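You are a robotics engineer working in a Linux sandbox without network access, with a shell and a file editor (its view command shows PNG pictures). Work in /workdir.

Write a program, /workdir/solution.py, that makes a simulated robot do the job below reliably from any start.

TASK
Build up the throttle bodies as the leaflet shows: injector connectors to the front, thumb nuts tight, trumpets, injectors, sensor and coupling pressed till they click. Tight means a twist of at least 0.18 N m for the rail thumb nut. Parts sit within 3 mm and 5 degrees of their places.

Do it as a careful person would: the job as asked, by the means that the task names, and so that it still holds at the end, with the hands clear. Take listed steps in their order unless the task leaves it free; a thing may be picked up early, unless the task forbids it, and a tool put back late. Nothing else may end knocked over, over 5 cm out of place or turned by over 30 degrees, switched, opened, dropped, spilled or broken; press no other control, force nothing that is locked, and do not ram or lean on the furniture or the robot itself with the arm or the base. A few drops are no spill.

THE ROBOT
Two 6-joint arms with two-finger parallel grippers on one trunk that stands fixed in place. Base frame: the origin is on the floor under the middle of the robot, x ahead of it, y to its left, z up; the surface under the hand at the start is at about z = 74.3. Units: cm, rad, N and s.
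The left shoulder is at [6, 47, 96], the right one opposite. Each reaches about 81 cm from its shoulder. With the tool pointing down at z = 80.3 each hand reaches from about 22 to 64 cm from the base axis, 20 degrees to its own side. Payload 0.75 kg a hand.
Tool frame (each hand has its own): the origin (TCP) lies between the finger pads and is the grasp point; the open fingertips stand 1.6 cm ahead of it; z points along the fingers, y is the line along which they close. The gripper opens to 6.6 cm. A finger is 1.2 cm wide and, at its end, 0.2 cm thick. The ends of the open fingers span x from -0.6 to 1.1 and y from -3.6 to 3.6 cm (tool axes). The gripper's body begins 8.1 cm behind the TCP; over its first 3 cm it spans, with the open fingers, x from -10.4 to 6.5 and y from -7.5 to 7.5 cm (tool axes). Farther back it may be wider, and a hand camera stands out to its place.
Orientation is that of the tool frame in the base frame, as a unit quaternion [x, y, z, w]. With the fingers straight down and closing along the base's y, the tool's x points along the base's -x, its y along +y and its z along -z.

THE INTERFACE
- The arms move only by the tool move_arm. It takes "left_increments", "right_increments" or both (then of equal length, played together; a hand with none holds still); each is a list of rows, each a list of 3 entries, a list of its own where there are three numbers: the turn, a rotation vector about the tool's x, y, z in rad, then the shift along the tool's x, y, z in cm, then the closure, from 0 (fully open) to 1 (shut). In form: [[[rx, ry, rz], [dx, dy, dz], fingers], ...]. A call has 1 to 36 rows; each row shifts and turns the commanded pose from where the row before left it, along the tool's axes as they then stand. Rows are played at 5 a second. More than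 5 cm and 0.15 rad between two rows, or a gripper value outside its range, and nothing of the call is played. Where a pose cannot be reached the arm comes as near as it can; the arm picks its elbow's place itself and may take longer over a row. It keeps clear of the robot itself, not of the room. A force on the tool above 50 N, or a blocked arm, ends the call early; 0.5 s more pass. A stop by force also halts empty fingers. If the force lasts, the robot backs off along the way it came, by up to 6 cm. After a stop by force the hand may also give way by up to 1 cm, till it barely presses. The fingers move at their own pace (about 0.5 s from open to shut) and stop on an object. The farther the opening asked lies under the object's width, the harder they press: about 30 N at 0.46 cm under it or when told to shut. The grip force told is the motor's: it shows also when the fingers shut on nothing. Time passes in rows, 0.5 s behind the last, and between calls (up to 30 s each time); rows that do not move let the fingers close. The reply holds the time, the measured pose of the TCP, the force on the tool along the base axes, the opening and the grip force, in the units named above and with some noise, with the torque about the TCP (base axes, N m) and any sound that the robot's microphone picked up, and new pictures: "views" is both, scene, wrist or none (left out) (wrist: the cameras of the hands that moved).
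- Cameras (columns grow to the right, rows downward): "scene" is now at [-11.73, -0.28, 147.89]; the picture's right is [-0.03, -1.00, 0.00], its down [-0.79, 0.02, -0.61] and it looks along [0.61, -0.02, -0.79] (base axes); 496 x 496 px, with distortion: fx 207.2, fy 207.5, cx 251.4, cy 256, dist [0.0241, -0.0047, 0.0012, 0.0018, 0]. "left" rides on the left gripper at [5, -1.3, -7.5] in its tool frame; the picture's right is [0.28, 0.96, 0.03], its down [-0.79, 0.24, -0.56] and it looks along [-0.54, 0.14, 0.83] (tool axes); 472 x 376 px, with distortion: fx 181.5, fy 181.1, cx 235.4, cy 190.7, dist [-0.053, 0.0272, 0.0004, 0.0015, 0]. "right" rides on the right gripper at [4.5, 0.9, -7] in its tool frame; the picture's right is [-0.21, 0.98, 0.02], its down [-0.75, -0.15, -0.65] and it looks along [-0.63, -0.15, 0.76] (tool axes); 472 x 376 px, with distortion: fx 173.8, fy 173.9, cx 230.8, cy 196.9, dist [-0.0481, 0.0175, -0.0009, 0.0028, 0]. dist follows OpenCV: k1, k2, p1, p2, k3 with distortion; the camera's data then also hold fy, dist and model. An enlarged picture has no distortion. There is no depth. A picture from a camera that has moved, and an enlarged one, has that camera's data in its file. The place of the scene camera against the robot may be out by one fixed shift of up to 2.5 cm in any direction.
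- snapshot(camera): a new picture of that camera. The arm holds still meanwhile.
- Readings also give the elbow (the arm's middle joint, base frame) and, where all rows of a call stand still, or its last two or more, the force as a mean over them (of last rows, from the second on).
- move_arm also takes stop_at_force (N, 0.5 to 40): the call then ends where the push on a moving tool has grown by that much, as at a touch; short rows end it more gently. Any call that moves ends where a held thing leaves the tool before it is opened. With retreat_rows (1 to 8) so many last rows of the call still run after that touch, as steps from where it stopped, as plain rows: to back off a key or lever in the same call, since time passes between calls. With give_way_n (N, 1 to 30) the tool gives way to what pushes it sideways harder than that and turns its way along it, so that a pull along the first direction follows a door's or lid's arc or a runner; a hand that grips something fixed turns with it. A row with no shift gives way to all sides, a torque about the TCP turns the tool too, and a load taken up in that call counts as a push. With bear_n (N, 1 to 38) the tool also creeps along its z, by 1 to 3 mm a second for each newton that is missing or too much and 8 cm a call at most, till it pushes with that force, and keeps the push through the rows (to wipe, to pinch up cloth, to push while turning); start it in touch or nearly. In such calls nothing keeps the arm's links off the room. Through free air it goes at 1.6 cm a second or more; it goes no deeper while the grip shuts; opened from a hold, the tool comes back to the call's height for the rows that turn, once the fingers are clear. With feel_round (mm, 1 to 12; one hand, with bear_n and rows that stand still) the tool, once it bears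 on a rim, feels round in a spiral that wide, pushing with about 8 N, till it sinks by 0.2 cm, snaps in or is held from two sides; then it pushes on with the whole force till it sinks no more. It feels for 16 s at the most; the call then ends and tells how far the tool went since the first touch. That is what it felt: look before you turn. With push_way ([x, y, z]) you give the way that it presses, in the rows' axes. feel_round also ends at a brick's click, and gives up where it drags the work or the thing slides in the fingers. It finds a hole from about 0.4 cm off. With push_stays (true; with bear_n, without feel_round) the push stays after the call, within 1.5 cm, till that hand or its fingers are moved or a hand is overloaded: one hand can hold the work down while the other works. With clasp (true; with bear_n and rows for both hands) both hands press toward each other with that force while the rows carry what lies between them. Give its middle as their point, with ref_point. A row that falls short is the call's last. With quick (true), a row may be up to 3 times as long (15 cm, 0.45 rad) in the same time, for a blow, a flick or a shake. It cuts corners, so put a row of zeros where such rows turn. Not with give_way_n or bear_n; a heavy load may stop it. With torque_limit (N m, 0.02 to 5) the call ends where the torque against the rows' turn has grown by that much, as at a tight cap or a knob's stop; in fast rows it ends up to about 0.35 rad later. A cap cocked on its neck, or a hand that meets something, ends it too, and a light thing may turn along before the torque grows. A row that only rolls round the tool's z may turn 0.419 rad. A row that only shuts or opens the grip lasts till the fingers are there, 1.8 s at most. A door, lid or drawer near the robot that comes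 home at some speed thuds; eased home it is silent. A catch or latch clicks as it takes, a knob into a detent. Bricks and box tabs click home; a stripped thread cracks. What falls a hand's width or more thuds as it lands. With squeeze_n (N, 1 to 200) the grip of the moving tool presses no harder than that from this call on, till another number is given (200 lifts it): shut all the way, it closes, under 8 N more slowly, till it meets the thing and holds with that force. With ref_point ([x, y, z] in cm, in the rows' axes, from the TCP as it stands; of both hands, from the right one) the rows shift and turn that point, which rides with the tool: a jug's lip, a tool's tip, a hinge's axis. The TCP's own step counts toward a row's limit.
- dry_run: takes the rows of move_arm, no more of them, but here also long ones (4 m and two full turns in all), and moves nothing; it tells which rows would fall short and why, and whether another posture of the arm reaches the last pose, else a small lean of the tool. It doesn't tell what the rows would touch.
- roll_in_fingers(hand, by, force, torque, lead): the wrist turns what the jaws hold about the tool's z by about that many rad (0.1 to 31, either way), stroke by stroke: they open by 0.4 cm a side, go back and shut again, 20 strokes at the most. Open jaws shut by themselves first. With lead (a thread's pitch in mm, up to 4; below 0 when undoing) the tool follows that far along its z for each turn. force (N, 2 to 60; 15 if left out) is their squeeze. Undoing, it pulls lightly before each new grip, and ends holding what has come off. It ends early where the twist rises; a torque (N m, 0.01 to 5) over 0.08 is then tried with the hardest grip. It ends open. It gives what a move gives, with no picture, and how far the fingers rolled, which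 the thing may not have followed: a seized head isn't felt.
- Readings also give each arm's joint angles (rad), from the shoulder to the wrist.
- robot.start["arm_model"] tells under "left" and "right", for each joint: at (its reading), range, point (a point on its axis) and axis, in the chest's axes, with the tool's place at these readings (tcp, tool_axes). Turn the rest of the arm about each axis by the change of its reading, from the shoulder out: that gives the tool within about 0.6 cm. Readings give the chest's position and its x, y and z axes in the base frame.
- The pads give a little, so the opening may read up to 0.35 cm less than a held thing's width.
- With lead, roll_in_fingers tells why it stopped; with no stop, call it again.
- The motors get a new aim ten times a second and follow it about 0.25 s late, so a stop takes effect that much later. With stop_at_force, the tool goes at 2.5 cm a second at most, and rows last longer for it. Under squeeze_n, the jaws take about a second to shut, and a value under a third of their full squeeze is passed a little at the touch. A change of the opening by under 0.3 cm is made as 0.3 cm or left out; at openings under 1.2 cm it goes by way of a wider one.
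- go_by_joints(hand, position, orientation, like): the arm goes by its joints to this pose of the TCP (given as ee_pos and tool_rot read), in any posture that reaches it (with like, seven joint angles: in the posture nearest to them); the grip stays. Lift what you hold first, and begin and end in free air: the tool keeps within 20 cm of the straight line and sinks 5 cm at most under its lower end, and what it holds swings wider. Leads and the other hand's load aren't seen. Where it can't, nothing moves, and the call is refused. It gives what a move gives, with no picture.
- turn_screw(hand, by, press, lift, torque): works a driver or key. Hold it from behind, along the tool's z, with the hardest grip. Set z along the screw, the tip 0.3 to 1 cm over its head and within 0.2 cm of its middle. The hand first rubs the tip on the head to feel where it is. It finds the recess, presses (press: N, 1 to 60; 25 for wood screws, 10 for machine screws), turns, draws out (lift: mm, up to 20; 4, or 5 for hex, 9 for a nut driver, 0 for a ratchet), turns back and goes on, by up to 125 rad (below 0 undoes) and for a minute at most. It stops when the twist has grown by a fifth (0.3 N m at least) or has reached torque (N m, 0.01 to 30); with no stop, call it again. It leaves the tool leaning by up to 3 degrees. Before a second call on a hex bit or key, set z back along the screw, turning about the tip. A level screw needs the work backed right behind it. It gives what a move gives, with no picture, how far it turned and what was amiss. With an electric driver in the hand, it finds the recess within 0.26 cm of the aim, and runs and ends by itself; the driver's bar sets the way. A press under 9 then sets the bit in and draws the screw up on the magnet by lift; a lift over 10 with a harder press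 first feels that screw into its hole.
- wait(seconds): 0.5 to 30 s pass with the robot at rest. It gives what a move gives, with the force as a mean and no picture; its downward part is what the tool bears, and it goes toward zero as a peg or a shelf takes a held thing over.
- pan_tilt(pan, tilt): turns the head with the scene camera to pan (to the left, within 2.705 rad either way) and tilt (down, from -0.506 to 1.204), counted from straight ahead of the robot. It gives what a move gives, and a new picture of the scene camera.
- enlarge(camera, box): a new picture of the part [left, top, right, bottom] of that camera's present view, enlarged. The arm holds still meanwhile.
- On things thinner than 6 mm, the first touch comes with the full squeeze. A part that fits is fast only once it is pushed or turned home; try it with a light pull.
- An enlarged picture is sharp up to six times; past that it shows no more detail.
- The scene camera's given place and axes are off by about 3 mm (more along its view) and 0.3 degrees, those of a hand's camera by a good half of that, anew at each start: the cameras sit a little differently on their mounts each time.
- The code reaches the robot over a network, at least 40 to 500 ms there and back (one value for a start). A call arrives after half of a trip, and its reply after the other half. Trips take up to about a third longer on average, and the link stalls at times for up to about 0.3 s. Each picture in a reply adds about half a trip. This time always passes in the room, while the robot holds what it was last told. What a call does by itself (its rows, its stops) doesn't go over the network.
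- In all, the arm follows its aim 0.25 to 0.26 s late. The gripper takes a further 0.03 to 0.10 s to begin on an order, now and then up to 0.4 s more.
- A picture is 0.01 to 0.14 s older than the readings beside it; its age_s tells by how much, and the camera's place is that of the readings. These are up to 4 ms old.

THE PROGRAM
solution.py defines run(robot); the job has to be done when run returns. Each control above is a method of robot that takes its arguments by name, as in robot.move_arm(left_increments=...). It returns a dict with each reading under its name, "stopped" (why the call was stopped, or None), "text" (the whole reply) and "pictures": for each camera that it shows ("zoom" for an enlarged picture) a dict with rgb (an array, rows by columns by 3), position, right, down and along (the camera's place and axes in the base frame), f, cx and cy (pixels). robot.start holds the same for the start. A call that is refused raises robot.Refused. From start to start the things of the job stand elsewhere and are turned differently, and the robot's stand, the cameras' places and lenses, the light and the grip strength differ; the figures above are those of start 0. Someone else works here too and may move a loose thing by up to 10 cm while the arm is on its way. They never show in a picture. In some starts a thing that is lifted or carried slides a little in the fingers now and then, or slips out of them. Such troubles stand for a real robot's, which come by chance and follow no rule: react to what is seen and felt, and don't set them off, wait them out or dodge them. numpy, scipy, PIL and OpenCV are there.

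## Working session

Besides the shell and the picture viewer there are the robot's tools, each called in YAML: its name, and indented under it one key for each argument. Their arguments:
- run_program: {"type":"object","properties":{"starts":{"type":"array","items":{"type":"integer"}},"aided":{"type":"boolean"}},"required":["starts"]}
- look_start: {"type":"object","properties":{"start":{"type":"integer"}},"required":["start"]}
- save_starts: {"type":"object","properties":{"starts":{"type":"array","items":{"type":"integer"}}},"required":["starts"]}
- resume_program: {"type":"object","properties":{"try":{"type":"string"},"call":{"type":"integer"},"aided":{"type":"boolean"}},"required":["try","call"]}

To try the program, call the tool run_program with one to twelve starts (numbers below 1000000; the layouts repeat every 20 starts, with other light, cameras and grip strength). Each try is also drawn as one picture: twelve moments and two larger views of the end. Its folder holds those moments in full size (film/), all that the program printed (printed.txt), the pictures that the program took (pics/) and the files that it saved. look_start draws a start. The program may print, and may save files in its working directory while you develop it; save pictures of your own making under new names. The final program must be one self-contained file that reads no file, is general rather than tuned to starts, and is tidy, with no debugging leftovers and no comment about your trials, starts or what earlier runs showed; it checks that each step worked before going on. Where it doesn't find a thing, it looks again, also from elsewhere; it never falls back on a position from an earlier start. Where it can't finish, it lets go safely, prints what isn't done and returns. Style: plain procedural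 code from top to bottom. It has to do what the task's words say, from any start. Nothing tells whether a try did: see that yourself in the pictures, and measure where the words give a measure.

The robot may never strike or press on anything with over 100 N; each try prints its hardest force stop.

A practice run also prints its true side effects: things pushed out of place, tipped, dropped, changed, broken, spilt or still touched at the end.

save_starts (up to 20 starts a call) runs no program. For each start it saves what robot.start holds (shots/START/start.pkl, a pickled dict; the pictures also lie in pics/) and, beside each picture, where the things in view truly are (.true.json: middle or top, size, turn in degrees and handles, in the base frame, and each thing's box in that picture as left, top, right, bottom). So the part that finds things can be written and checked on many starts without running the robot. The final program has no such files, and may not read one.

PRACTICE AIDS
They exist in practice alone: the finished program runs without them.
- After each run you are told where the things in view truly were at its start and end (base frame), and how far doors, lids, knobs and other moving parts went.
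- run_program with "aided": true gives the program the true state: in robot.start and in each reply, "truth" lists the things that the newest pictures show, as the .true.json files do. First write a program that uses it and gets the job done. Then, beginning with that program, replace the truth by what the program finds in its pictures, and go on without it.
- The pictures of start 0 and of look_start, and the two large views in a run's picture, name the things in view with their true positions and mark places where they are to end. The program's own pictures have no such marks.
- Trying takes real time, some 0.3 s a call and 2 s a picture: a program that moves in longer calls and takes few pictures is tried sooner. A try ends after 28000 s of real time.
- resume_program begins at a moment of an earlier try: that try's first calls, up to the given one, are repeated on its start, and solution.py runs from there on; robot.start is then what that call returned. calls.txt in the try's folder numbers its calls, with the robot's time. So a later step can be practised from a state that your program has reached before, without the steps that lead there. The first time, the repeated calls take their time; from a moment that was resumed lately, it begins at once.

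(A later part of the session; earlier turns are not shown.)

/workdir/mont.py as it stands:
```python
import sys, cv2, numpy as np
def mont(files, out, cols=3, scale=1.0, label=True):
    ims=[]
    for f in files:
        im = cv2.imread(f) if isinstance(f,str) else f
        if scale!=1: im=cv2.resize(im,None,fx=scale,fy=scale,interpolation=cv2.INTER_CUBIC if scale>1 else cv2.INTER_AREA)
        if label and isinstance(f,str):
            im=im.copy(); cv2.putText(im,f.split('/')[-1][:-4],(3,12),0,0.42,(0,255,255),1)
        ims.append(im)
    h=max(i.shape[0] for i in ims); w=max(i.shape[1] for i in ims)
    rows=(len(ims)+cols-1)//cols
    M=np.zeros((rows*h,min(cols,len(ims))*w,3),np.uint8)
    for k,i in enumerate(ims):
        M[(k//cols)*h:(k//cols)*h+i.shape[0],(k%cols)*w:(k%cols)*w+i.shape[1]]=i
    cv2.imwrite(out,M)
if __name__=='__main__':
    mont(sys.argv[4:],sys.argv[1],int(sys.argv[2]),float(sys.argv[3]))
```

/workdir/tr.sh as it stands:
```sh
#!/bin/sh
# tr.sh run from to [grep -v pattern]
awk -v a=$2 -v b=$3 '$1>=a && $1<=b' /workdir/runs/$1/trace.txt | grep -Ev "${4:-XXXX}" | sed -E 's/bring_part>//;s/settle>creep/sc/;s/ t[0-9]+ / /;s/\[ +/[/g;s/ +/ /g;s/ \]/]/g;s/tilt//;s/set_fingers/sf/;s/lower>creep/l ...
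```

```bash
cd /workdir; ls runs/043_start231 | head -30; ls runs/043_start231/film; cat zp.py; rm -f tmp/a.png; python3 zp.py 500 3 043_start231:98,107,-119,-120,-121,-122
```

```text
calls.txt
film
film.png
log.pkl
m0064.pkl
m0081.pkl
m0098.pkl
m0107.pkl
m0121.pkl
m0158.pkl
m0177.pkl
m0215.pkl
m0220.pkl
m0236.pkl
m0274.pkl
m0280.pkl
m0296.pkl
m0335.pkl
m0339.pkl
m0348.pkl
m0353.pkl
m0366.pkl
m0407.pkl
m0408.pkl
m0413.pkl
m0418.pkl
m0424.pkl
m0437.pkl
m0442.pkl
m0458.pkl
00_0s.png
01_39s.png
02_80s.png
03_128s.png
04_203s.png
05_292s.png
06_377s.png
07_522s.png
08_732s.png
09_908s.png
10_1068s.png
11_1232s.png
"""zp.py size cols run:call[,call..] ... -> tmp/a.png"""
import sys,glob,cv2,numpy as np,os
from mont import mont
def zfile(run,call):
    d='/workdir/runs/'+run
    calls=[l.split() for l in open(d+'/calls.txt') if l[:1].isdigit()]
    en=[int(c[0]) for c in calls if c[-1]=='enlarge']
    fs=sorted(glob.glob(d+'/pics/*_zoom.png'),key=lambda f:int(os.path.basename(f).split('_')[0]))
    en=en[len(en)-len(fs):]
    return fs[en.index(call)]
if __name__=='__main__':
    size,cols=int(sys.argv[1]),int(sys.argv[2]); ims=[]
    for a in sys.argv[3:]:
        run,cs=a.split(':')
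        for c in cs.split(','):
            im=cv2.imread(zfile(run,abs(int(c))))
            if int(c)>0: im=im[::-1,::-1]
            im=cv2.resize(im,None,fx=size/max(im.shape),fy=size/max(im.shape),interpolation=cv2.INTER_AREA).copy(); cv2.putText(im,run[-3:]+':'+c,(3,12),0,0.42,(0,255,255),1); ims.append(im)
    if os.path.exists('/workdir/tmp/a.png'): os.remove('/workdir/tmp/a.png')
    mont(ims,'/workdir/tmp/a.png',cols)
```

View /workdir/tmp/a.png

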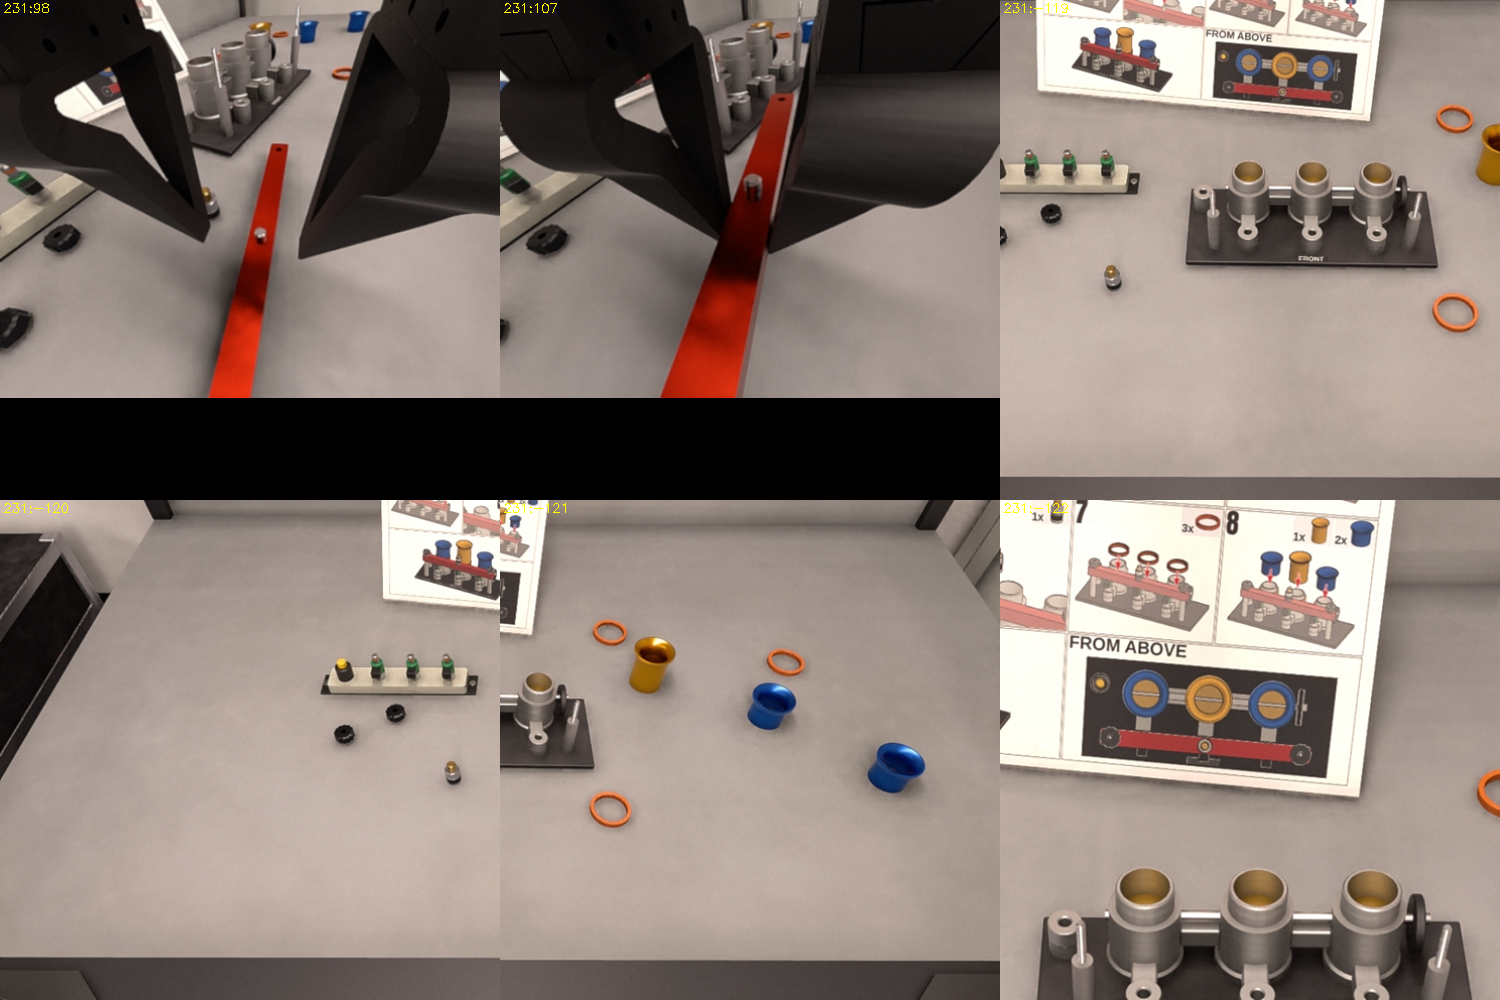

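```bash
cd /workdir; ./tr.sh 043_start231 116 165 | cut -c1-200 | head -40; sed -n 105,135p runs/043_start231/calls.txt; rm -f tmp/a.png;  python3 zp.py 500 3 043_start231:125
```

```text
116 put_down>draw_off>creep l - p[-28.05 -19.02 3.45] [-0.2 -0.3] yaw-87.2 F[2 -1 -6] gap3.15 g0.0 T-0.02 
118 survey>park>travel l - p[-64.41 -16.09 26.21] [-0.2 -0.3] yaw-68.5 F[1 0 4] gap3.15 g0.1 T0.02 
121 SEE bank_in s bank [-0.01 -0. -0. -0.01 -0.01 -0.] q 0.66
121 SEE still_there s rail [0. 0. 0. 0. 0. 0.] q 0.0
122 SEE identify rail [72.2 -2.8 75.2] up -0.0 q 0.49
124 bring_bank>survey>travel l - p[-17.23 -8.44 21.93] [3.9 4.] yaw-132.9 F[1 -1 2] gap3.15 g0.0 T0.02 
127 survey>park>travel l - p[-64.56 -16.02 26.15] [0.1 -0.3] yaw-68.6 F[1 0 3] gap3.15 g0.0 T-0.01 
128 bring_bank>survey>travel r - p[4.05 -7.74 22.11] [-4.7 3.8] yaw-44.0 F[2 0 3] gap6.61 g0.0 T0.03 
130 SEE identify rail [71.4 -6.9 75.2] up -0.0 q 0.6
132 survey>park>travel r - p[51.92 -12.85 26.36] [-0.1 -0.1] yaw-108.6 F[0 0 3] gap6.61 g0.0 T-0.01 
133 bring_bank>survey>travel l - p[-25.22 -25.67 22.28] [-1.7 -0.] yaw-178.4 F[1 0 4] gap3.15 g0.1 T0.06 
137 survey>park>travel l - p[-64.64 -15.94 26.22] [0.1 -0.] yaw-68.5 F[2 0 2] gap3.15 g0.1 T-0.02 
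138 bring_bank>survey>travel r - p[12.8 -24.64 22.34] [1.7 -0.2] yaw1.7 F[1 0 3] gap6.61 g0.0 T-0.02 
142 survey>park>travel r - p[51.84 -12.71 26.18] [-0.2 0.1] yaw-108.7 F[0 0 3] gap6.61 g0.0 T-0.02 
143 bring_bank>survey>travel l - p[-38.06 3.94 21.91] [2. 6.2] yaw-106.1 F[3 -1 3] gap3.15 g0.0 T-0.04 
147 survey>park>travel l - p[-64.65 -16.07 26.14] [-0.4 -0.1] yaw-68.5 F[2 1 3] gap3.15 g0.2 T0.0 
148 bring_bank>survey>travel r - p[24.5 5.54 22.04] [-2.2 6.1] yaw-70.8 F[1 0 3] gap6.61 g0.1 T0.01 
150 survey>park>travel r - p[51.94 -12.72 26.19] [0.1 0.1] yaw-108.4 F[1 0 3] gap6.61 g0.1 T-0.02 
151 bring_bank>survey>travel l - p[-62.5 -13.47 22.18] [0.1 -1.9] yaw-88.6 F[1 2 2] gap3.15 g0.0 T0.03 
153 survey>park>travel l - p[-64.58 -15.92 26.27] [0. -0.] yaw-68.6 F[0 -1 3] gap3.15 g0.0 T0.0 
154 bring_bank>survey>travel r - p[49.48 -10.43 22.2] [0. -2.1] yaw-88.1 F[2 1 3] gap6.61 g0.0 T-0.02 
156 survey>park>travel r - p[51.78 -12.75 26.27] [-0.2 -0.1] yaw-108.7 F[0 0 4] gap6.61 g0.0 T0.02 
157 pick>grip>travel r - p[15.09 -11.59 5.14] [0.7 0.] yaw-28.2 F[2 1 3] gap4.48 g0.1 T-0.01 
158 SEE see_loose r ring [-0.28 0.23 0. 0.18 0.13 0.04] q 0.91
159 grip>sc r - p[14.98 -11.86 3.02] [0.3 -1.1] yaw-28.4 F[-2 -2 3] gap0.8 g0.1 T0.04 
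160 grip>sc r - p[14.64 -11.54 2.97] [-0.6 -0.2] yaw-28.4 F[3 1 2] gap0.8 g0.0 T0.02 
161 EVENT move_arm {'heard': 'thud, thud'} 
161 grip>sc r - p[14.87 -11.72 1.2] [-0.1 -0.5] yaw-28.3 F[-2 -3 2] gap0.8 g0.0 T0.01 thud, thud
162 grip>sc r - p[14.81 -11.67 0.12] [-0.1 -0.1] yaw-28.3 F[-1 -2 3] gap0.8 g0.1 T0.01 
163 grip>lo r - p[14.85 -11.71 -0.13] [-0.1 -0.4] yaw-28.4 F[-5 -5 8] gap0.8 g0.1 T0.0 
164 grip>lo r - p[14.85 -11.69 -0.14] [-0.1 -0.3] yaw-28.4 F[-10 -8 17] gap0.8 g0.0 T0.0 
165 pick>grip>relax r - p[14.85 -11.71 -0.13] [-0.1 -0.4] yaw-28.4 F[1 -1 3] gap0.8 g0.1 T0.09 
105 131.2 s move_arm
106 133.6 s move_arm
107 133.7 s enlarge
108 139.0 s move_arm
109 140.6 s move_arm
110 141.8 s move_arm
111 143.0 s move_arm
112 144.2 s move_arm
113 145.4 s move_arm
114 146.6 s move_arm
115 147.8 s move_arm
116 149.8 s move_arm
117 157.6 s move_arm
118 159.6 s move_arm
119 159.7 s enlarge
120 159.8 s enlarge
121 159.9 s enlarge
122 160.6 s enlarge
123 161.7 s enlarge
124 169.8 s move_arm
125 169.9 s enlarge
126 177.8 s move_arm
127 178.6 s move_arm
128 185.8 s move_arm
129 185.9 s enlarge
130 186.0 s enlarge
131 194.7 s move_arm
132 195.5 s move_arm
133 203.1 s move_arm
134 203.2 s enlarge
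135 203.4 s enlarge
```

View /workdir/tmp/a.png

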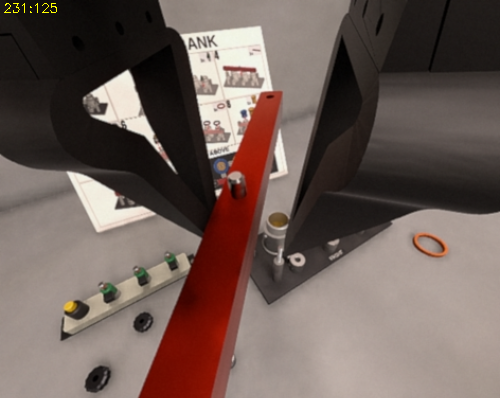

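```bash
cd /workdir; for r in runs/039_* runs/042_* runs/043_*; do grep -B2 -E "pick>creep . rail" $r/trace.txt | sed -E 's/bring_part>//;s/\[ +/[/g;s/ +/ /g' | cut -c1-170 | sed "s#^#${r:5} #"; done | head -80; grep -n "rail" src/b_shapes.py; grep -n -A12 "def finger_shape" src/b_shapes.py
```

```text
039_start200 427 t663 pick>settle>creep l - p[-45.56 17.24 0.34] tilt[0.3 -1.8] yaw-22.7 F[-4 0 2] gap3.24 g0.0 T-0.01 
039_start200 428 t664 pick>set_fingers l - p[-45.6 17.24 0.34] tilt[-0.2 -1.8] yaw-22.3 F[0 0 2] gap1.93 g33.0 T0.06 
039_start200 429 t666 pick>creep l rail p[-43.39 15.95 3.87] tilt[-0.5 1.1] yaw157.8 F[7 -1 -6] gap1.93 g32.7 T-0.01 
039_start206 115 t195 set_aside>pick>relax l - p[-32.22 -0.47 -0.04] tilt[14.7 2.4] yaw-166.5 F[-4 3 0] gap3.17 g0.1 T0.06 
039_start206 116 t197 set_aside>pick>set_fingers l - p[-32.22 -0.47 -0.05] tilt[14.7 2.4] yaw-166.7 F[4 -1 1] gap1.78 g33.1 T-0.08 
039_start206 117 t199 set_aside>pick>creep l rail p[-30.36 0.33 3.88] tilt[0.2 -0.5] yaw-166.5 F[6 -4 -5] gap1.78 g33.0 T0.06 
039_start207 113 t171 set_aside>pick>relax l - p[-2.62 -29.8 0.64] tilt[-0. -0.3] yaw-135.8 F[-4 6 0] gap3.17 g0.0 T-0.01 
039_start207 114 t172 set_aside>pick>set_fingers l - p[-2.61 -29.79 0.65] tilt[0. -0.3] yaw-135.8 F[-3 4 0] gap1.88 g32.8 T0.03 
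039_start207 115 t174 set_aside>pick>creep l rail p[-4.25 -31.41 4.24] tilt[0.1 0.2] yaw44.3 F[5 -6 -6] gap1.88 g33.2 T-0.02 
039_start207 --
039_start207 492 t816 pick>relax l - p[-24.88 -4.5 0.65] tilt[0.6 1.2] yaw-55.1 F[2 -2 5] gap3.25 g1.0 T-0.03 
039_start207 493 t818 pick>set_fingers l - p[-24.97 -4.4 0.64] tilt[0.8 1.5] yaw-55.2 F[3 -2 1] gap1.85 g32.8 T-0.06 
039_start207 494 t820 pick>creep l rail p[-26.11 -2.87 4.33] tilt[0.2 0.3] yaw125.0 F[2 -2 -7] gap1.85 g33.2 T-0.06 
039_start211 118 t201 set_aside>pick>relax l - p[-20.53 -13.88 -0.04] tilt[-1.3 -0.5] yaw-162.0 F[-2 4 -1] gap3.23 g0.1 T0.01 
039_start211 119 t202 set_aside>pick>set_fingers l - p[-20.45 -13.94 -0.04] tilt[-1.6 -0.3] yaw-162.0 F[0 1 0] gap1.79 g32.7 T-0.03 
039_start211 120 t205 set_aside>pick>creep l rail p[-22.48 -14.47 4.16] tilt[0.4 0.1] yaw18.3 F[0 0 -7] gap1.79 g33.5 T-0.05 
039_start211 --
039_start211 477 t892 pick>relax l - p[-21.72 -5.8 0.06] tilt[-0.1 -0.7] yaw-60.3 F[0 2 6] gap3.22 g0.9 T0.05 
039_start211 478 t893 pick>set_fingers l - p[-21.74 -5.81 0.06] tilt[-0.2 -0.7] yaw-60.3 F[-1 1 1] gap1.79 g32.9 T-0.01 
039_start211 479 t896 pick>creep l rail p[-22.66 -4.13 3.97] tilt[0.1 0.2] yaw119.9 F[3 -3 -6] gap1.79 g32.9 T0.03 
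039_start217 373 t681 pick>relax l - p[-28.89 15.86 0.26] tilt[-0.7 -0.8] yaw-168.4 F[-1 0 -2] gap3.25 g0.0 T0.01 
039_start217 374 t682 pick>set_fingers l - p[-28.9 15.86 0.26] tilt[-0.7 -0.8] yaw-168.3 F[-2 1 0] gap1.85 g33.2 T-0.06 
039_start217 375 t685 pick>creep l rail p[-30.83 15.16 3.81] tilt[-0.4 0.3] yaw-168.4 F[1 0 -5] gap1.85 g32.3 T-0.07 
042_start221 420 t789 pick>grip>relax l - p[-35.09 17.21 -0.25] tilt[-0.3 -1.6] yaw-15.0 F[-8 0 5] gap3.16 g0.0 T-0.02 
042_start221 421 t790 pick>grip>set_fingers l - p[-35.08 17.23 -0.23] tilt[-0.3 -1.6] yaw-15.0 F[-6 1 1] gap1.89 g32.3 T0.0 
042_start221 422 t793 pick>creep l rail p[-37.08 17.48 3.13] tilt[0.3 0.9] yaw-15.0 F[5 0 -8] gap1.89 g32.7 T0.0 
042_start222 399 t636 grip>settle>creep l - p[-42.56 16.07 0.02] tilt[-0.2 0.7] yaw-99.4 F[-4 0 5] gap3.22 g0.1 T-0.02 
042_start222 400 t637 pick>grip>set_fingers l - p[-42.33 16.05 0. ] tilt[-0.2 0.4] yaw-99.6 F[-5 0 9] gap1.85 g33.0 T0.09 
042_start222 401 t640 pick>creep l rail p[-42.13 18.2 4.39] tilt[0.4 -0.7] yaw-99.7 F[5 0 -5] gap1.85 g32.9 T0.0 
042_start224 364 t624 pick>grip>relax l - p[-22.56 33.91 2.22] tilt[16.8 27.3] yaw-121.8 F[-7 2 -1] gap2.42 g0.1 T0.01 
042_start224 365 t625 pick>grip>set_fingers l - p[-22.46 33.96 2.29] tilt[17. 27.4] yaw-121.5 F[-2 1 2] gap0.69 g32.7 T0.0 
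042_start224 366 t627 set_aside>pick>creep l rail p[-22.93 33.46 1.12] tilt[0.8 0.5] yaw-16.8 F[8 -3 -6] gap0.69 g32.7 T0.03 
042_start224 --
042_start224 389 t671 pick>grip>relax l - p[-19.64 15.78 -0.15] tilt[0.3 0.6] yaw178.7 F[-3 1 4] gap3.18 g0.0 T-0.02 
042_start224 390 t672 pick>grip>set_fingers l - p[-19.62 15.72 -0.12] tilt[0.3 0.4] yaw178.7 F[-3 2 1] gap1.83 g32.8 T0.06 
042_start224 391 t675 pick>creep l rail p[-17.75 15.56 3.32] tilt[0.3 -0.2] yaw-1.4 F[4 -2 -4] gap1.83 g32.3 T0.04 
042_start226 125 t203 grip>settle>creep l - p[-32.26 -0.18 0.07] tilt[14.9 2.9] yaw-166.8 F[-3 2 2] gap3.2 g0.0 T-0.07 
042_start226 126 t204 pick>grip>set_fingers l - p[-32.21 -0.21 0.02] tilt[14.6 2.8] yaw-166.8 F[-4 3 4] gap1.81 g32.9 T-0.07 
042_start226 127 t207 set_aside>pick>creep l rail p[-30.46 0.07 3.75] tilt[0.2 0.2] yaw13.4 F[7 -4 -6] gap1.81 g32.4 T0.03 
042_start231 121 t155 grip>settle>creep l - p[-20.52 -13.33 -0.23] tilt[0.1 0.9] yaw-162.2 F[-5 5 2] gap3.23 g0.1 T0.05 
042_start231 122 t156 pick>grip>set_fingers l - p[-20.53 -13.33 -0.23] tilt[0.1 0.9] yaw-162.2 F[-5 5 3] gap1.79 g30.9 T0.02 
042_start231 123 t158 set_aside>pick>creep l rail p[-22.51 -13.95 4.18] tilt[0.2 -0.4] yaw17.8 F[4 -4 -5] gap1.79 g31.2 T-0.02 
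042_start231 --
042_start231 390 t612 grip>settle>creep l - p[-21.38 -5.65 -0.09] tilt[-0.1 0.3] yaw-59.7 F[0 -1 4] gap3.19 g0.0 T0.04 
042_start231 391 t613 pick>grip>set_fingers l - p[-21.34 -5.61 -0.09] tilt[0. 0.4] yaw-59.5 F[0 -2 5] gap1.79 g31.1 T0.07 
042_start231 392 t615 pick>creep l rail p[-22.44 -3.96 4.3 ] tilt[-0.1 -0. ] yaw120.4 F[6 -5 -5] gap1.79 g30.6 T0.01 
042_start233 394 t622 pick>grip>relax r - p[9.18 30.63 0.22] tilt[-23.2 24. ] yaw-43.7 F[-8 -4 1] gap3.2 g0.1 T0.04 
042_start233 395 t623 pick>grip>set_fingers r - p[9.19 30.65 0.23] tilt[-22.8 24.1] yaw-43.7 F[-6 -3 0] gap1.79 g33.0 T-0.01 
042_start233 396 t625 pick>creep r rail p[8.09 31.44 3.55] tilt[-0.7 1.2] yaw-44.3 F[10 5 -5] gap1.79 g33.0 T-0.02 
042_start233 --
042_start233 418 t664 pick>grip>relax r - p[20.22 12.78 -0.32] tilt[0.5 -0.2] yaw1.6 F[-3 0 0] gap3.24 g0.9 T0.07 
042_start233 419 t665 pick>grip>set_fingers r - p[20.23 12.76 -0.32] tilt[0.5 -0.2] yaw1.6 F[-3 0 0] gap1.76 g33.1 T-0.03 
042_start233 420 t667 pick>creep r rail p[18.02 12.94 3.84] tilt[0.2 -0.6] yaw1.5 F[8 4 -6] gap1.76 g33.3 T-0.05 
042_start236 86 t118 grip>settle>creep l - p[-14.29 -11.78 0.08] tilt[16.2 0.1] yaw178.1 F[-3 4 6] gap3.21 g0.0 T-0.05 
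042_start236 87 t119 pick>grip>set_fingers l - p[-14.26 -11.96 0.08] tilt[16.1 0. ] yaw178.0 F[-4 3 8] gap1.86 g33.1 T-0.07 
042_start236 88 t122 set_aside>pick>creep l rail p[-12.48 -11.74 3.91] tilt[0.1 -0.5] yaw178.1 F[3 -4 -5] gap1.86 g32.9 T0.06 
042_start236 --
042_start236 335 t560 grip>settle>creep l - p[-25.91 1.56 -0.08] tilt[-0.3 0.1] yaw-91.1 F[0 0 2] gap3.24 g0.2 T-0.03 
042_start236 336 t562 pick>grip>set_fingers l - p[-25.87 1.57 -0.08] tilt[-0.2 0.1] yaw-91.2 F[1 0 3] gap1.84 g32.2 T-0.08 
042_start236 337 t564 pick>creep l rail p[-26.25 3.46 3.75] tilt[0.1 0.3] yaw-90.7 F[4 -2 -5] gap1.84 g33.5 T0.04 
042_start237 336 t608 pick>grip>relax l - p[-37.97 9.16 0.16] tilt[-0.5 -2.1] yaw-167.3 F[-2 1 3] gap3.2 g0.0 T0.02 
042_start237 337 t610 pick>grip>set_fingers l - p[-37.94 9.27 0.18] tilt[-0.5 -1.8] yaw-167.2 F[4 -1 0] gap1.87 g33.5 T0.06 
042_start237 338 t612 pick>creep l rail p[-35.93 9.38 3.87] tilt[0.3 0.4] yaw11.8 F[3 -1 -5] gap1.87 g32.6 T-0.02 
043_start211 93 t162 pick>grip>relax l - p[-24.31 -14.86 0.04] tilt[-0.8 0.3] yaw-162.1 F[-4 3 -1] gap3.2 g0.0 T-0.02 
043_start211 94 t163 pick>grip>set_fingers l - p[-24.29 -14.85 0.05] tilt[-0.8 0.3] yaw-162.1 F[0 1 -1] gap1.79 g32.8 T-0.02 
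043_start211 95 t166 set_aside>pick>creep l rail p[-22.18 -14.22 4.15] tilt[-0.1 -0.5] yaw18.0 F[5 -4 -5] gap1.79 g32.5 T-0.04 
043_start231 104 t130 pick>grip>relax l - p[-23.81 -14.51 -0.27] tilt[0.4 1.3] yaw-162.0 F[-4 2 -2] gap3.19 g0.1 T-0.03 
043_start231 105 t131 pick>grip>set_fingers l - p[-23.82 -14.49 -0.25] tilt[0.3 1.3] yaw-162.0 F[-4 3 0] gap1.75 g31.6 T-0.03 
043_start231 106 t134 set_aside>pick>creep l rail p[-22. -13.97 3.64] tilt[0.1 -0.2] yaw17.8 F[2 -2 -4] gap1.75 g31.2 T-0.01 
83:    'rail': ([(0, 0, [(0.4, 2.0, 's'), (0.4, 3.1, 's'), (0.29, 3.2, 's'), (0, 3.2, 's')])]
100:        mesh = 0.4 if kind in ('bank', 'rack') else 0.25 if kind == 'rail' or 'trumpet' in kind else 0.15
105:def finger_shape(gap):
106-    """The tapered ends of the fingers, in the tool frame."""
107-    corners = np.array([(-1.83, 0.49, -3), (-0.16, 0.03, 1.616), (-1.83, 2.27, -3), (-0.16, 0.12, 1.616),
108-                        (1.7, 0.49, -3), (0.82, 0.03, 1.616), (1.7, 2.27, -3), (0.82, 0.12, 1.616)])
109-    key = 'fingers', round(gap, 2)
110-    if key not in job.shapes:
111-        job.shapes[key] = make_shape([], [((corners + (0, gap / 2, 0)) * (1, side, 1), 'k') for side in (1, -1)])
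112-    return job.shapes[key]
113-
114-
115-def hidden(shape, points, eye):
116-    """Which of the points the shape hides from the eye, all in the shape's frame."""
117-    ray, length = unit(eye - points), norm(eye - points, axis=1)
```

```bash
cd /workdir; sed -n 60,103p src/b_shapes.py; cat ringp.py; cat solution.py; cat dv.py
```

```text
                    (2.6, height - 0.2, smooth), (2.8, height - 0.2, colour), (2.8, height - 0.1, smooth),
                    (2.6, height, colour), (1.7, height - 1.0, smooth), (1.7, 1.0, colour), (2.05, 1.0, smooth),
                    (2.05, 0, smooth)])]


BODY_X, BODY_Y, RAIL_Y, STUD_X, SENSOR_XY = (7.5, 0, -7.5), 2.2, -3.4, (11.5, -11.5), (-13.0, 3.0)
BODY = [(2.68, 0.8, 's'), (2.68, 1.12, 's'), (2.5, 1.3, 'S'), (2.5, 6.22, 's'), (2.4, 6.32, 'S'), (1.98, 6.32, 'S'),
        (1.98, 7.87, 's'), (1.86, 8.0, 'S'), (1.62, 8.0, 's'), (1.62, 4.8, 'N'), (0, 4.8, 'y')]
SOCKET = [(1.21, 0.8, 's'), (1.21, 3.6, 's'), (0.42, 3.6, 's'), (0.42, 2.3, 'S'), (0, 2.3, 's')]
POST = [(0.7, 0.8, 's'), (0.7, 6.8, 's'), (0.25, 6.8, 'S'), (0.25, 10.4, 's'), (0, 10.4, 's')]
PLANS = {
    'bank': ([(x, BODY_Y, BODY) for x in BODY_X] + [(x, RAIL_Y, SOCKET) for x in BODY_X] + [(*SENSOR_XY, SOCKET)]
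             + [(x, RAIL_Y, POST) for x in STUD_X],
             [box((-15, 15), (-5.96, 5.96), (0, 0.8), 'k'), box((10.8, 11.3), (0.2, 4.2), (2.7, 6.7), 'S')]
             + [box((x - 0.94, x + 0.94), (-2.48, 0), (0.8, 3.0), 's') for x in BODY_X]
             + [box((x - 1.4, x + 1.4), (1.34, 3.06), (2.3, 3.1), 's') for x in (-3.75, 3.75)]),
    'rack': ([], [box((-9.6, 9.6), (-1.8, 1.8), (0.35, 1.8), 's'), box((-11, 11), (-1.7, 1.7), (0, 0.3), 'k')]),
    'sensor': ([(0, 0, [(0, 0, 's'), (0.33, 0, 's'), (0.33, 1.2, 'S'), (1.1, 1.2, 'k'), (1.1, 3.2, 'k'),
                        (0.9, 3.4, 'k'), (0.6, 3.4, 'k'), (0.6, 4.1, 'y'), (0.5, 4.2, 'y'), (0, 4.2, 'y')])], []),
    'injector': ([(0, 0, [(0, 0, 's'), (0.33, 0, 's'), (0.33, 1.2, 'S'), (0.8, 1.2, 's'), (0.8, 2.4, 's'),
                          (0.8, 4.1, 'g'), (0.7, 4.2, 'g'), (0.45, 4.2, 'g'), (0.45, 4.75, 's'), (0.45, 4.97, 'n'),
                          (0.45, 5.24, 's'), (0.3, 5.4, 's'), (0, 5.4, 's')])],
                 [box((-0.57, 0.57), (-1.9, -0.6), (2.83, 3.75), 'k')]),
    'rail': ([(0, 0, [(0.4, 2.0, 's'), (0.4, 3.1, 's'), (0.29, 3.2, 's'), (0, 3.2, 's')])]
             + [(x, 0, [(0.35, 2.01, 's'), (0, 2.01, 's')]) for x in STUD_X],
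             [box((-12.78, 12.78), (-1, 1), (0, 2.0), 'r')]),
    'nut': ([(0, 0, [(0.33, 0, 'k'), (0.75, 0, 'k'), (0.75, 0.5, 'K'), (1.27, 0.5, 'k'), (1.27, 1.37, 'k'),
                     (1.0, 1.5, 'k'), (0.33, 1.5, 'k'), (0.33, 0, 'K')])], []),
    'coupling': ([(0, 0, [(0, 0, 's'), (0.42, 0, 'k'), (0.9, 0, 's'), (0.9, 0.37, 's'), (0.9, 1.15, 'k'),
                          (0.9, 2.28, 's'), (0.79, 2.4, 's'), (0.54, 2.4, 's'), (0.54, 3.24, 'y'), (0.39, 3.4, 'y'),
                          (0, 3.4, 'y')])], []),
    'ring': ([(0, 0, [(2.03, 0, 'o'), (2.48, 0, 'o'), (2.48, 0.69, 'o'), (2.03, 0.69, 'o'), (2.03, 0, 'O')])], []),
    'short trumpet': (trumpet(4.0, 'b'), []),
    'long trumpet': (trumpet(6.2, 'y'), []),
}


def shape_of(kind):
    key = kind, round(job.scale, 4)
    if key not in job.shapes:
        mesh = 0.4 if kind in ('bank', 'rack') else 0.25 if kind == 'rail' or 'trumpet' in kind else 0.15
        job.shapes[key] = make_shape(*PLANS[kind], job.scale, mesh)
    return job.shapes[key]

from dv import *
IMS=[]
def shot(h,tag,pt=None):
    im=zoom(h,apply(tool_pose(h),FINGERTIP) if pt is None else pt,3.6).rgb[::-1,::-1,::-1].copy(); cv2.putText(im,f'{tag} g{finger_gap(h)} {job.reply[h+"_gripper_force"]}',(5,25),0,.8,(0,255,0),2); cv2.imwrite(f'p{len(IMS):02d}.jpg',im); IMS.append(1)
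def slow(h,gap,n,**k):
    arm=job.arms[h]; c0=arm.closure; arm.closure=float(1-gap/OPEN)
    lib.play({h:[[[0,0,0],[0,0,0],float(c)] for c in list(np.linspace(c0,arm.closure,n+1)[1:])+[arm.closure]]},**k)
def trial(h,r,lean,close,tag,dz=0,skip=0):
    arm=job.arms[h]; P=shift(*r.pose[:3,3]); tree=surroundings(r); L=[]
    for q in range(0,360,15):
      for side in(1,-1):
        g=turn(z=q*DEG)@shift(0,side*2.26*job.scale,.15+.5*np.sin(lean*DEG))@pointing(0,lean*DEG)@shift(*-FINGERTIP)
        L.append((posture_cost(h,P@g,1.8,tree,{}),g))
    L.sort(key=lambda x:x[0]); c,g=L[skip]
    if c==np.inf: print('none',tag); return
    note('TRIAL',tag,lean)
    try:
        arm.closure=1-4.5/OPEN; back=unit(UP-(P@g)[:3,2])
        lib.travel(h,backed_off(h,P@g,5*back)); lib.see_loose(h,r); P=shift(*r.pose[:3,3]); r.pose=P; arm.closure=1-1.8/OPEN
        lib.settle(h,shift(*3*back)@P@g,within=.3,slack=.6); lib.settle(h,shift(*back)@P@g,within=.2,slack=.3); lib.settle(h,P@g,within=.15)
        lib.lower(h,P,g); lib.relax(h)
        if dz: lib.creep(h,shift(z=dz)@tool_pose(h))
        c=apply(inverse(tool_pose(h)),P[:3,3]); pt=lambda:apply(tool_pose(h),c)
        shot(h,f'{tag} {lean}',pt()); close(h); shot(h,'shut',pt())
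        lib.creep(h,shift(z=3)@tool_pose(h)); T=tool_pose(h); shot(h,'up',pt())
        lib.glide(h,shift(0,0,6)@T,pace=4); lib.glide(h,T,pace=4); shot(h,'up2',pt())
        lib.glide(h,shift(z=-2.3)@tool_pose(h)); lib.set_fingers(h,1.8,squeeze_n=200); shot(h,'open',pt())
        lib.glide(h,shift(z=4)@tool_pose(h)); job.robot.wait(seconds=3); shot(h,'after',P[:3,3])
    except Trouble as e: note('PRINT',e); lib.recover(h)
def trial2(h,r,lean,gap,skip=0):
    arm=job.arms[h]; P=shift(*r.pose[:3,3]); tree=surroundings(r); L=[]
    for q in range(0,360,15):
        g=turn(z=q*DEG)@shift(0,0,.15+.5*np.sin(lean*DEG))@pointing(0,lean*DEG)@shift(*-FINGERTIP)
        L.append((posture_cost(h,P@g,4,tree,{}),g))
    L.sort(key=lambda x:x[0]); c,g=L[skip]
    if c==np.inf: print('none',gap); return
    note('TRIAL',gap,lean)
    try:
        arm.closure=1-4.5/OPEN; back=unit(UP-(P@g)[:3,2])
        lib.travel(h,backed_off(h,P@g,5*back)); lib.see_loose(h,r); P=shift(*r.pose[:3,3]); r.pose=P; arm.closure=1-1.2/OPEN
        lib.settle(h,shift(*3*back)@P@g,within=.3,slack=.6); lib.settle(h,shift(*back)@P@g,within=.2,slack=.3); lib.settle(h,P@g,within=.15)
        lib.lower(h,P,g); lib.relax(h)
        slow(h,gap*job.scale,8); shot(h,f'{gap} {lean}')
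        lib.creep(h,shift(z=3)@tool_pose(h)); T=tool_pose(h)
        lib.glide(h,shift(0,0,6)@T,pace=4); lib.glide(h,T,pace=4); shot(h,'up2')
        lib.glide(h,shift(z=-2.3)@tool_pose(h)); lib.set_fingers(h,1.2)
        lib.glide(h,shift(z=4)@tool_pose(h)); shot(h,'after',P[:3,3])
    except Trouble as e: note('PRINT',e); lib.recover(h)
import sys; sys.path.insert(0,'/workdir')
from ringp import *
def sweep(hand,pose):
    V='BC'[(start_no()+job.k)%2]; job.k+=1; pt=apply(pose,FINGERTIP); note('VARIANT',V)
    lib.settle(hand, shift(z=0.35) @ pose, within=0.1)
    lib.set_fingers(hand, 3.3 * job.scale)
    lib.lower(hand, pose, np.eye(4), -0.2); lib.relax(hand); shot(hand,f'{start_no()} {V} down',pt)
    if V=='B':
        for angle in (-2.4, 2.4, 0):
            lib.roll(hand, angle - read_joints(hand)[5], step=0.3)
            if angle: shot(hand,'rolled',pt)
    else:
        for k,angle in enumerate((1.57,.8,0,-.8,-1.57)):
            lib.set_fingers(hand,2.2); lib.roll(hand, angle - read_joints(hand)[5], step=0.3)
            if k in (0,2): shot(hand,'pulse',pt)
            lib.set_fingers(hand,3.3*job.scale)
    lib.draw_off(hand, 2.2); shot(hand,'off',pt)
def run(robot):
    lib.sweep_ring=sweep
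    whole(robot,-2,-1); job.k=0
    for kind,place in STEPS[8:11]:
        seat,job.fastened=shift(*np.array(place)*job.scale),False
        ok=lib.persist(lib.mount,kind,seat,rounds=7); print(ok,end=' ')
        if part_on(kind,seat): part_on(kind,seat).seat=seat
    lib.stand_back(); mark('end')
"""dev helpers: logging robot wrapper, drawing, truth"""
import os; os.environ['OMP_NUM_THREADS']='1'
import lib, pickle, time, re, copy
from lib import *
from mont import mont
cv2.setNumThreads(1)
np.set_printoptions(suppress=True,precision=2,linewidth=200)
NAMES={'throttle body bank':'bank','air pressure sensor':'sensor','green injector':'injector','fuel rail':'rail','rail thumb nut':'nut','fuel coupling':'coupling','trumpet seal ring':'ring','short intake trumpet':'short trumpet','long intake trumpet':'long trumpet'}
def start_no(): return int(re.search(r'start(\d+)',os.getcwd()).group(1))
def draw(pic,items,up=2,spacing=3):
    im=cv2.resize(pic.rgb[:,:,::-1],None,fx=up,fy=up,interpolation=cv2.INTER_CUBIC)
    for it,(shape,pose) in enumerate(items):
        for u,v in (edge_samples(pic,shape,pose,spacing)[1]+.5)*up-.5: cv2.circle(im,(int(round(u*8)),int(round(v*8))),4,[(0,255,0),(255,0,255),(255,255,0)][it%3],-1,cv2.LINE_AA,3)
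    return im
def slim(p): return Record(**{**vars(p),'maps':{},'screens':[]})
def state(): return copy.deepcopy({k:v for k,v in vars(job).items() if k not in('robot','shapes')})
def restore(st,robot=None):
    vars(job).clear(); vars(job).update(copy.deepcopy(st),shapes={},robot=robot)
def true_pose_of(t,scale):
    k=NAMES[t['name']]; c=np.array(t['centre'],float); old=job.scale; job.scale=scale; sh=shape_of(k); job.scale=old
    return shift(*c)@turn(z=t.get('yaw',0)*DEG)@shift(*-sh.centre)
LOG=dict(pics=[],states={},n=0,ims=[])
class Spy:
    def __init__(s,r,n0=0): s.r=r; s.start=r.start; s.Refused=r.Refused; LOG['n']=n0; s.truth=None
    def __getattr__(s,k):
        def f(**kw):
            LOG['n']+=1; r=getattr(s.r,k)(**kw)
            if r.get('truth'): s.truth=r['truth']
            ex={a:b for a,b in r.items() if a not in KEYS and not re.match('(left|right)_|.*allow|.*times; it',a)}
            if ex or r.get('stopped'): note('EVENT',k,ex,r.get('stopped') or '')
            return r
        return f
KEYS={'stopped','text','t','pictures','truth','chest position','chest axes','head pan, tilt'}
def callers(n=3):
    import traceback
    return [f.name for f in traceback.extract_stack() if f.filename.endswith('lib.py') and f.name not in('command','follow','persist','build','<genexpr>','<listcomp>','<lambda>')][-n:]
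def note(*a):
    TRACE.write(f"{LOG['n']} "+' '.join(map(str,a))+'\n'); TRACE.flush()
def spy_track():
    t0=lib.match
    def t(pic,kind,guesses,*a,**k):
        p,q=t0(pic,kind,guesses,*a,**k); sh=shape_of(kind); c=apply(guesses[0],sh.centre); who=(callers(1) or ['-'])[0]
        if who=='still_there' and q>SURE or who=='identify' and q<SURE-.05: return p,q
        if who=='identify': note('SEE',who,kind,apply(p,sh.centre).round(1),'up',p[2,2].round(1),'q',np.round(q,2)); return p,q
        note('SEE',who,pic.camera[0],kind,step_of(p@inverse(guesses[0]),c)*[1,1,1,57.3,57.3,57.3],'q',np.round(q,2))
        if who=='inspect': P=inverse(job.bank.pose)@p; note('SITS',kind,P[:3,3],np.degrees(P[:2,2]).round(1),np.degrees(bearing(P[:,0])).round(1))
        rec=Record(n=LOG['n'],pic=slim(pic),kind=kind,guesses=guesses,pose=p,gap=finger_gap(pic.camera) if pic.camera in HANDS else 0,tool=tool_pose(pic.camera) if pic.camera in HANDS else None,things=[(x.kind,x.pose) for x in job.things if any(x.pose is b for a_,b in pic.screens)],args=(a,k),scale=job.scale,greys=job.greys,who=who,q=q)
        pickle.dump(rec,open(f"m{LOG['n']:04d}.pkl",'wb'))
        im=draw(pic,[(sh,p)],1,7); cv2.imwrite(f"v{LOG['n']:04d}.jpg",im if pic.camera=='scene' else im[::-1,::-1]); return p,q
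    lib.match=t
def mark(name): LOG['states'][name]=(LOG['n'],state()); note('MARK',name); dump()
def dump(): pickle.dump(LOG,open('log.pkl','wb'))
def status(h,ref=None,tag=''):
    a=job.arms[h]; P=tool_pose(h)@inverse(a.grasp)
    print(tag,LOG['n'],step_of(P@inverse(ref),ref[:3,3])*[1,1,1,57.3,57.3,57.3],'F',np.round(job.reply.get(h+'_mean force',job.reply[h+'_contact_force'])),'gap',finger_gap(h),((a.aim-read_joints(h))*1000).round())
def from_truth(o):
    b=o['bank']; G=job.bank.pose@inverse(true_pose_of(b,job.scale)); job.bank.seat=np.eye(4); job.things=[job.bank]
    for t in o['truth']:
        k=NAMES.get(t['name'])
        if k and k!='bank':
            P=true_pose_of(t,job.scale)
            if t.get('tilt',0)>60: P=P@shift(z=1.7)@turn(y=np.pi/2)@shift(z=-1.7)
            job.things.append(Record(kind=k,pose=G@P,seat=None))
    R=[t.pose for t in job.things if t.kind in('sensor','injector')]
    job.things.append(Record(kind='rack',pose=frame(R[0][:3,:3],np.mean([r[:3,3] for r in R],0)-[0,0,.6]),seat=None))
def of(k): return [t for t in job.things if t.kind==k]
def spy_moves(names=('creep',),full=False):
    p0=lib.play
    def p(rows,**k):
        try: p0(rows,**k)
        finally:
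            import traceback
            fn=callers()
            for h in rows:
                a=job.arms[h]; P=tool_pose(h)@inverse(a.grasp) if a.load else tool_pose(h)@shift(*FINGERTIP)
                if job.bank: P=inverse(job.bank.pose)@P
                LOG.setdefault('q',[]).append((LOG['n'],h,fn[-3:],a.aim.copy(),read_joints(h),np.r_[job.reply.get(h+'_mean force',job.reply[h+'_contact_force']),job.reply[h+'_torque']]))
                tilt=np.degrees(np.arcsin(np.clip(P[:2,2],-1,1)))
                TRACE.write(f"{LOG['n']} t{job.reply['t']:.0f} {'>'.join(fn[-3:])} {h[0]} {a.load.kind if a.load else '-'} p{P[:3,3]} tilt{tilt.round(1)} yaw{np.degrees(bearing(P[:,0])):.1f} F{np.round(job.reply.get(h+'_mean force',job.reply[h+'_contact_force'])).astype(int)} gap{finger_gap(h)} g{job.reply[h+'_gripper_force']} T{job.reply[h+'_torque'][2]} {job.reply.get('heard') or ''}\n"); TRACE.flush()
    lib.play=p
    global TRACE; TRACE=open('trace.txt','w'); lib.print=lambda *a:note('PRINT',*a)
def resume(robot,run,name):
    n,st=pickle.load(open(f'/workdir/runs/{run}/log.pkl','rb'))['states'][name]; robot=Spy(robot,n); restore(st,robot); job.reply={**job.reply,**robot.start}; spy_track(); spy_moves(); return robot
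def whole(robot,first=-2,last=99):
    t0=time.time()
    if first<-1:
        spy_track(); spy_moves(); robot=Spy(robot); lib.set_up(robot); lib.persist(lib.prepare,rounds=3); mark('-2')
    if first<0:
        if not lib.persist(lib.bring_bank): print('BANK FAILED'); last=-1
        mark('-1')
    for k,(kind,place) in enumerate(STEPS):
        if first<=k<=last:
            ok=lib.build(kind,place); mark(str(k))
            if not ok: print('FAILED',k,kind); break
    lib.persist(lib.stand_back,rounds=3)
    print('done',LOG['n'],'real',round(time.time()-t0),'cpu',round(time.process_time()))
```

```bash
cd /workdir; ./tr.sh 043_start211 108 190 "identify|still_there|bank_in|slide_bank" | cut -c1-150 | head -70
```

```text
111 pick>grip>travel r - p[15.15 -11.39 5.4] [0.6 -0.4] yaw-28.7 F[2 1 4] gap4.5 g0.1 T-0.01 
112 SEE see_loose r ring [-0.26 0.13 0.01 0.28 0.04 -0.] q 0.9
113 grip>sc r - p[14.95 -11.93 3.05] [0.3 -1.2] yaw-28.6 F[0 0 3] gap0.8 g0.0 T0.02 
114 grip>sc r - p[14.86 -11.6 2.91] [0. -0.2] yaw-28.6 F[-2 -2 3] gap0.8 g0.1 T0.01 
115 grip>sc r - p[14.82 -11.53 1.24] [-0.1 -0.2] yaw-28.7 F[2 1 2] gap0.8 g0.0 T-0.02 
116 grip>sc r - p[14.89 -11.63 0.19] [-0.1 -0.2] yaw-28.6 F[2 1 3] gap0.8 g0.0 T0.04 
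117 grip>lo r - p[14.93 -11.71 -0.06] [-0.2 -0.4] yaw-28.6 F[-3 -2 9] gap0.8 g0.7 T0.03 
118 pick>grip>relax r - p[14.93 -11.72 -0.06] [-0.2 -0.5] yaw-28.6 F[2 2 1] gap0.82 g0.1 T-0.02 
119 pick>grip>sf r - p[14.76 -11.91 -0.04] [-0.2 -0.6] yaw-28.8 F[3 4 0] gap4.24 g0.1 T-0.07 
120 set_aside>pick>creep r ring p[15.02 -11.76 3.81] [0.2 0.6] yaw91.1 F[2 1 -4] gap4.27 g0.1 T-0.04 
122 set_aside>put_down>travel r ring p[20.83 -15.81 2.55] [-0.4 0.2] yaw61.3 F[-1 0 4] gap4.27 g0.0 T-0.03 
123 put_down>sc r ring p[20.74 -15.68 0.86] [-0. -0.] yaw61.3 F[-3 -2 4] gap4.27 g0.0 T0.03 
124 put_down>draw_off>relax r ring p[20.85 -15.78 0.88] [-0.3 0.3] yaw61.4 F[-1 0 -3] gap4.27 g0.2 T0.0 
125 put_down>draw_off>sf r - p[20.85 -15.78 1.03] [0.4 -0.3] yaw-58.6 F[1 1 -2] gap0.94 g0.1 T0.01 
126 put_down>draw_off>creep r - p[20.76 -15.72 4.62] [0.1 0.3] yaw-58.7 F[4 3 -5] gap0.94 g0.1 T0.0 
128 survey>park>travel r - p[52.75 -13.1 26.42] [-0.4 -0.1] yaw-108.5 F[0 -1 2] gap0.94 g0.1 T-0.01 
133 SEE see_bank l bank [-0.28 0.09 -0.05 0.21 -0.18 0.2] q 0.73
138 SEE see_bank r bank [0.09 0.03 -0.17 0.06 0.32 0.16] q 0.64
149 survey>park>travel l - p[-63.02 -4.75 26.56] [0.1 -0.3] yaw-69.2 F[1 0 4] gap3.86 g0.1 T0.0 
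151 survey>park>travel r - p[53.73 -3.13 26.28] [0.3 -0.] yaw-109.3 F[1 0 3] gap3.86 g0.2 T0.02 
156 SEE see_bank l bank [-0.37 0.08 -0.02 0.27 -0.07 0.13] q 0.71
161 SEE see_bank r bank [0.11 0.21 -0.17 0.09 0.3 0.06] q 0.62
173 survey>park>travel l - p[-61.87 7.27 26.13] [-0.1 -0.1] yaw-70.0 F[1 -1 3] gap3.76 g0.1 T0.01 
175 survey>park>travel r - p[54.62 7.09 26.26] [-0.1 -0.3] yaw-109.9 F[0 -1 3] gap3.86 g0.0 T-0.01 
178 MARK -1
182 pick>grip>travel r - p[22.62 4.42 5.25] [0.6 -0.2] yaw-60.5 F[1 1 3] gap4.54 g0.1 T0.03 
183 SEE see_loose r ring [-0.46 -0.03 -0.96 0.01 -0.04 0.] q 0.43
183 PRINT Trying again: the ring is not where it was
185 recover>relax r - p[22.7 4.24 5.16] [0.6 -0.4] yaw-60.5 F[3 2 -2] gap4.54 g0.0 T-0.01 
186 recover>sf r - p[22.73 4.27 5.16] [0.7 -0.3] yaw-60.5 F[2 1 0] gap6.05 g0.0 T0.0 
187 recover>glide r - p[22.65 4.16 13.18] [0.8 -0.4] yaw-60.3 F[0 0 -4] gap6.05 g0.1 T-0.01 
189 survey>park>travel r - p[54.47 6.15 26.15] [-0.2 -0.4] yaw-110.2 F[0 1 3] gap6.05 g0.1 T0.04 
```

```bash
cd /workdir; grep -hE "see_loose . ring|PRINT|put_down>draw_off>set_f|tow>draw_off>set_f" runs/043_start233/trace.txt | cut -c1-120 | head -20; rm -f tmp/a.png;  python3 zp.py 380 4 043_start211:112,121,183 043_start231:158,339 043_start233:219,444
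```

```text
103 t138 put_down>draw_off>set_fingers l - p[-25.94 -22.68   0.89] tilt[1.3 1.4] yaw-139.9 F[ 3 -3 -2] gap2.96 g0.0 T0.0
111 SEE see_loose r ring [-0.18  0.07 -0.21 -0.18  0.12 -0.07] q 0.84
125 t183 put_down>draw_off>set_fingers r - p[ 20.52 -10.26   0.95] tilt[0.  0.8] yaw-79.9 F[ 0  0 -1] gap0.94 g0.0 T-0.0
134 SEE see_loose r ring [-0.07  0.1  -0.19  0.39 -0.01 -0.04] q 0.82
147 t227 put_down>draw_off>set_fingers r - p[23.15 -2.1   0.94] tilt[ 0.6 -0.5] yaw-64.9 F[ 2  0 -2] gap0.9 g0.1 T0.02 
209 SEE see_loose r ring [-0.17  0.    0.74  0.15 -0.11  0.  ] q 0.63
219 PRINT Trying again: the ring is not in the fingers as it should be
226 t389 put_down>draw_off>set_fingers r - p[22.04  8.02  1.18] tilt[ 0.1 -0.1] yaw-59.7 F[ 0  0 -1] gap0.82 g0.1 T-0.05
237 SEE see_loose r ring [ 0.13  0.17 -0.81 -0.02  0.01 -0.  ] q 0.61
444 SEE see_loose r ring [-0.12 -0.09 -0.21 -0.03 -0.07 -0.04] q 0.4
444 PRINT Trying again: the ring is not where it was
457 SEE see_loose r ring [-0.22 -0.12 -0.05  0.11 -0.11  0.  ] q 0.4
457 PRINT Trying again: the ring is not where it was
470 SEE see_loose r ring [-0.16 -0.47  0.35 -0.05  0.21  0.04] q 0.86
559 SEE see_loose r ring [ 0.28 -0.12 -0.25 -0.02 -0.12 -0.03] q 0.4
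559 PRINT Trying again: the ring is not where it was
572 SEE see_loose r ring [-0.19 -0.11 -0.04  0.1  -0.11  0.  ] q 0.4
572 PRINT Trying again: the ring is not where it was
585 SEE see_loose r ring [-0.19 -0.14 -0.02  0.11 -0.1   0.01] q 0.4
585 PRINT Trying again: the ring is not where it was
```

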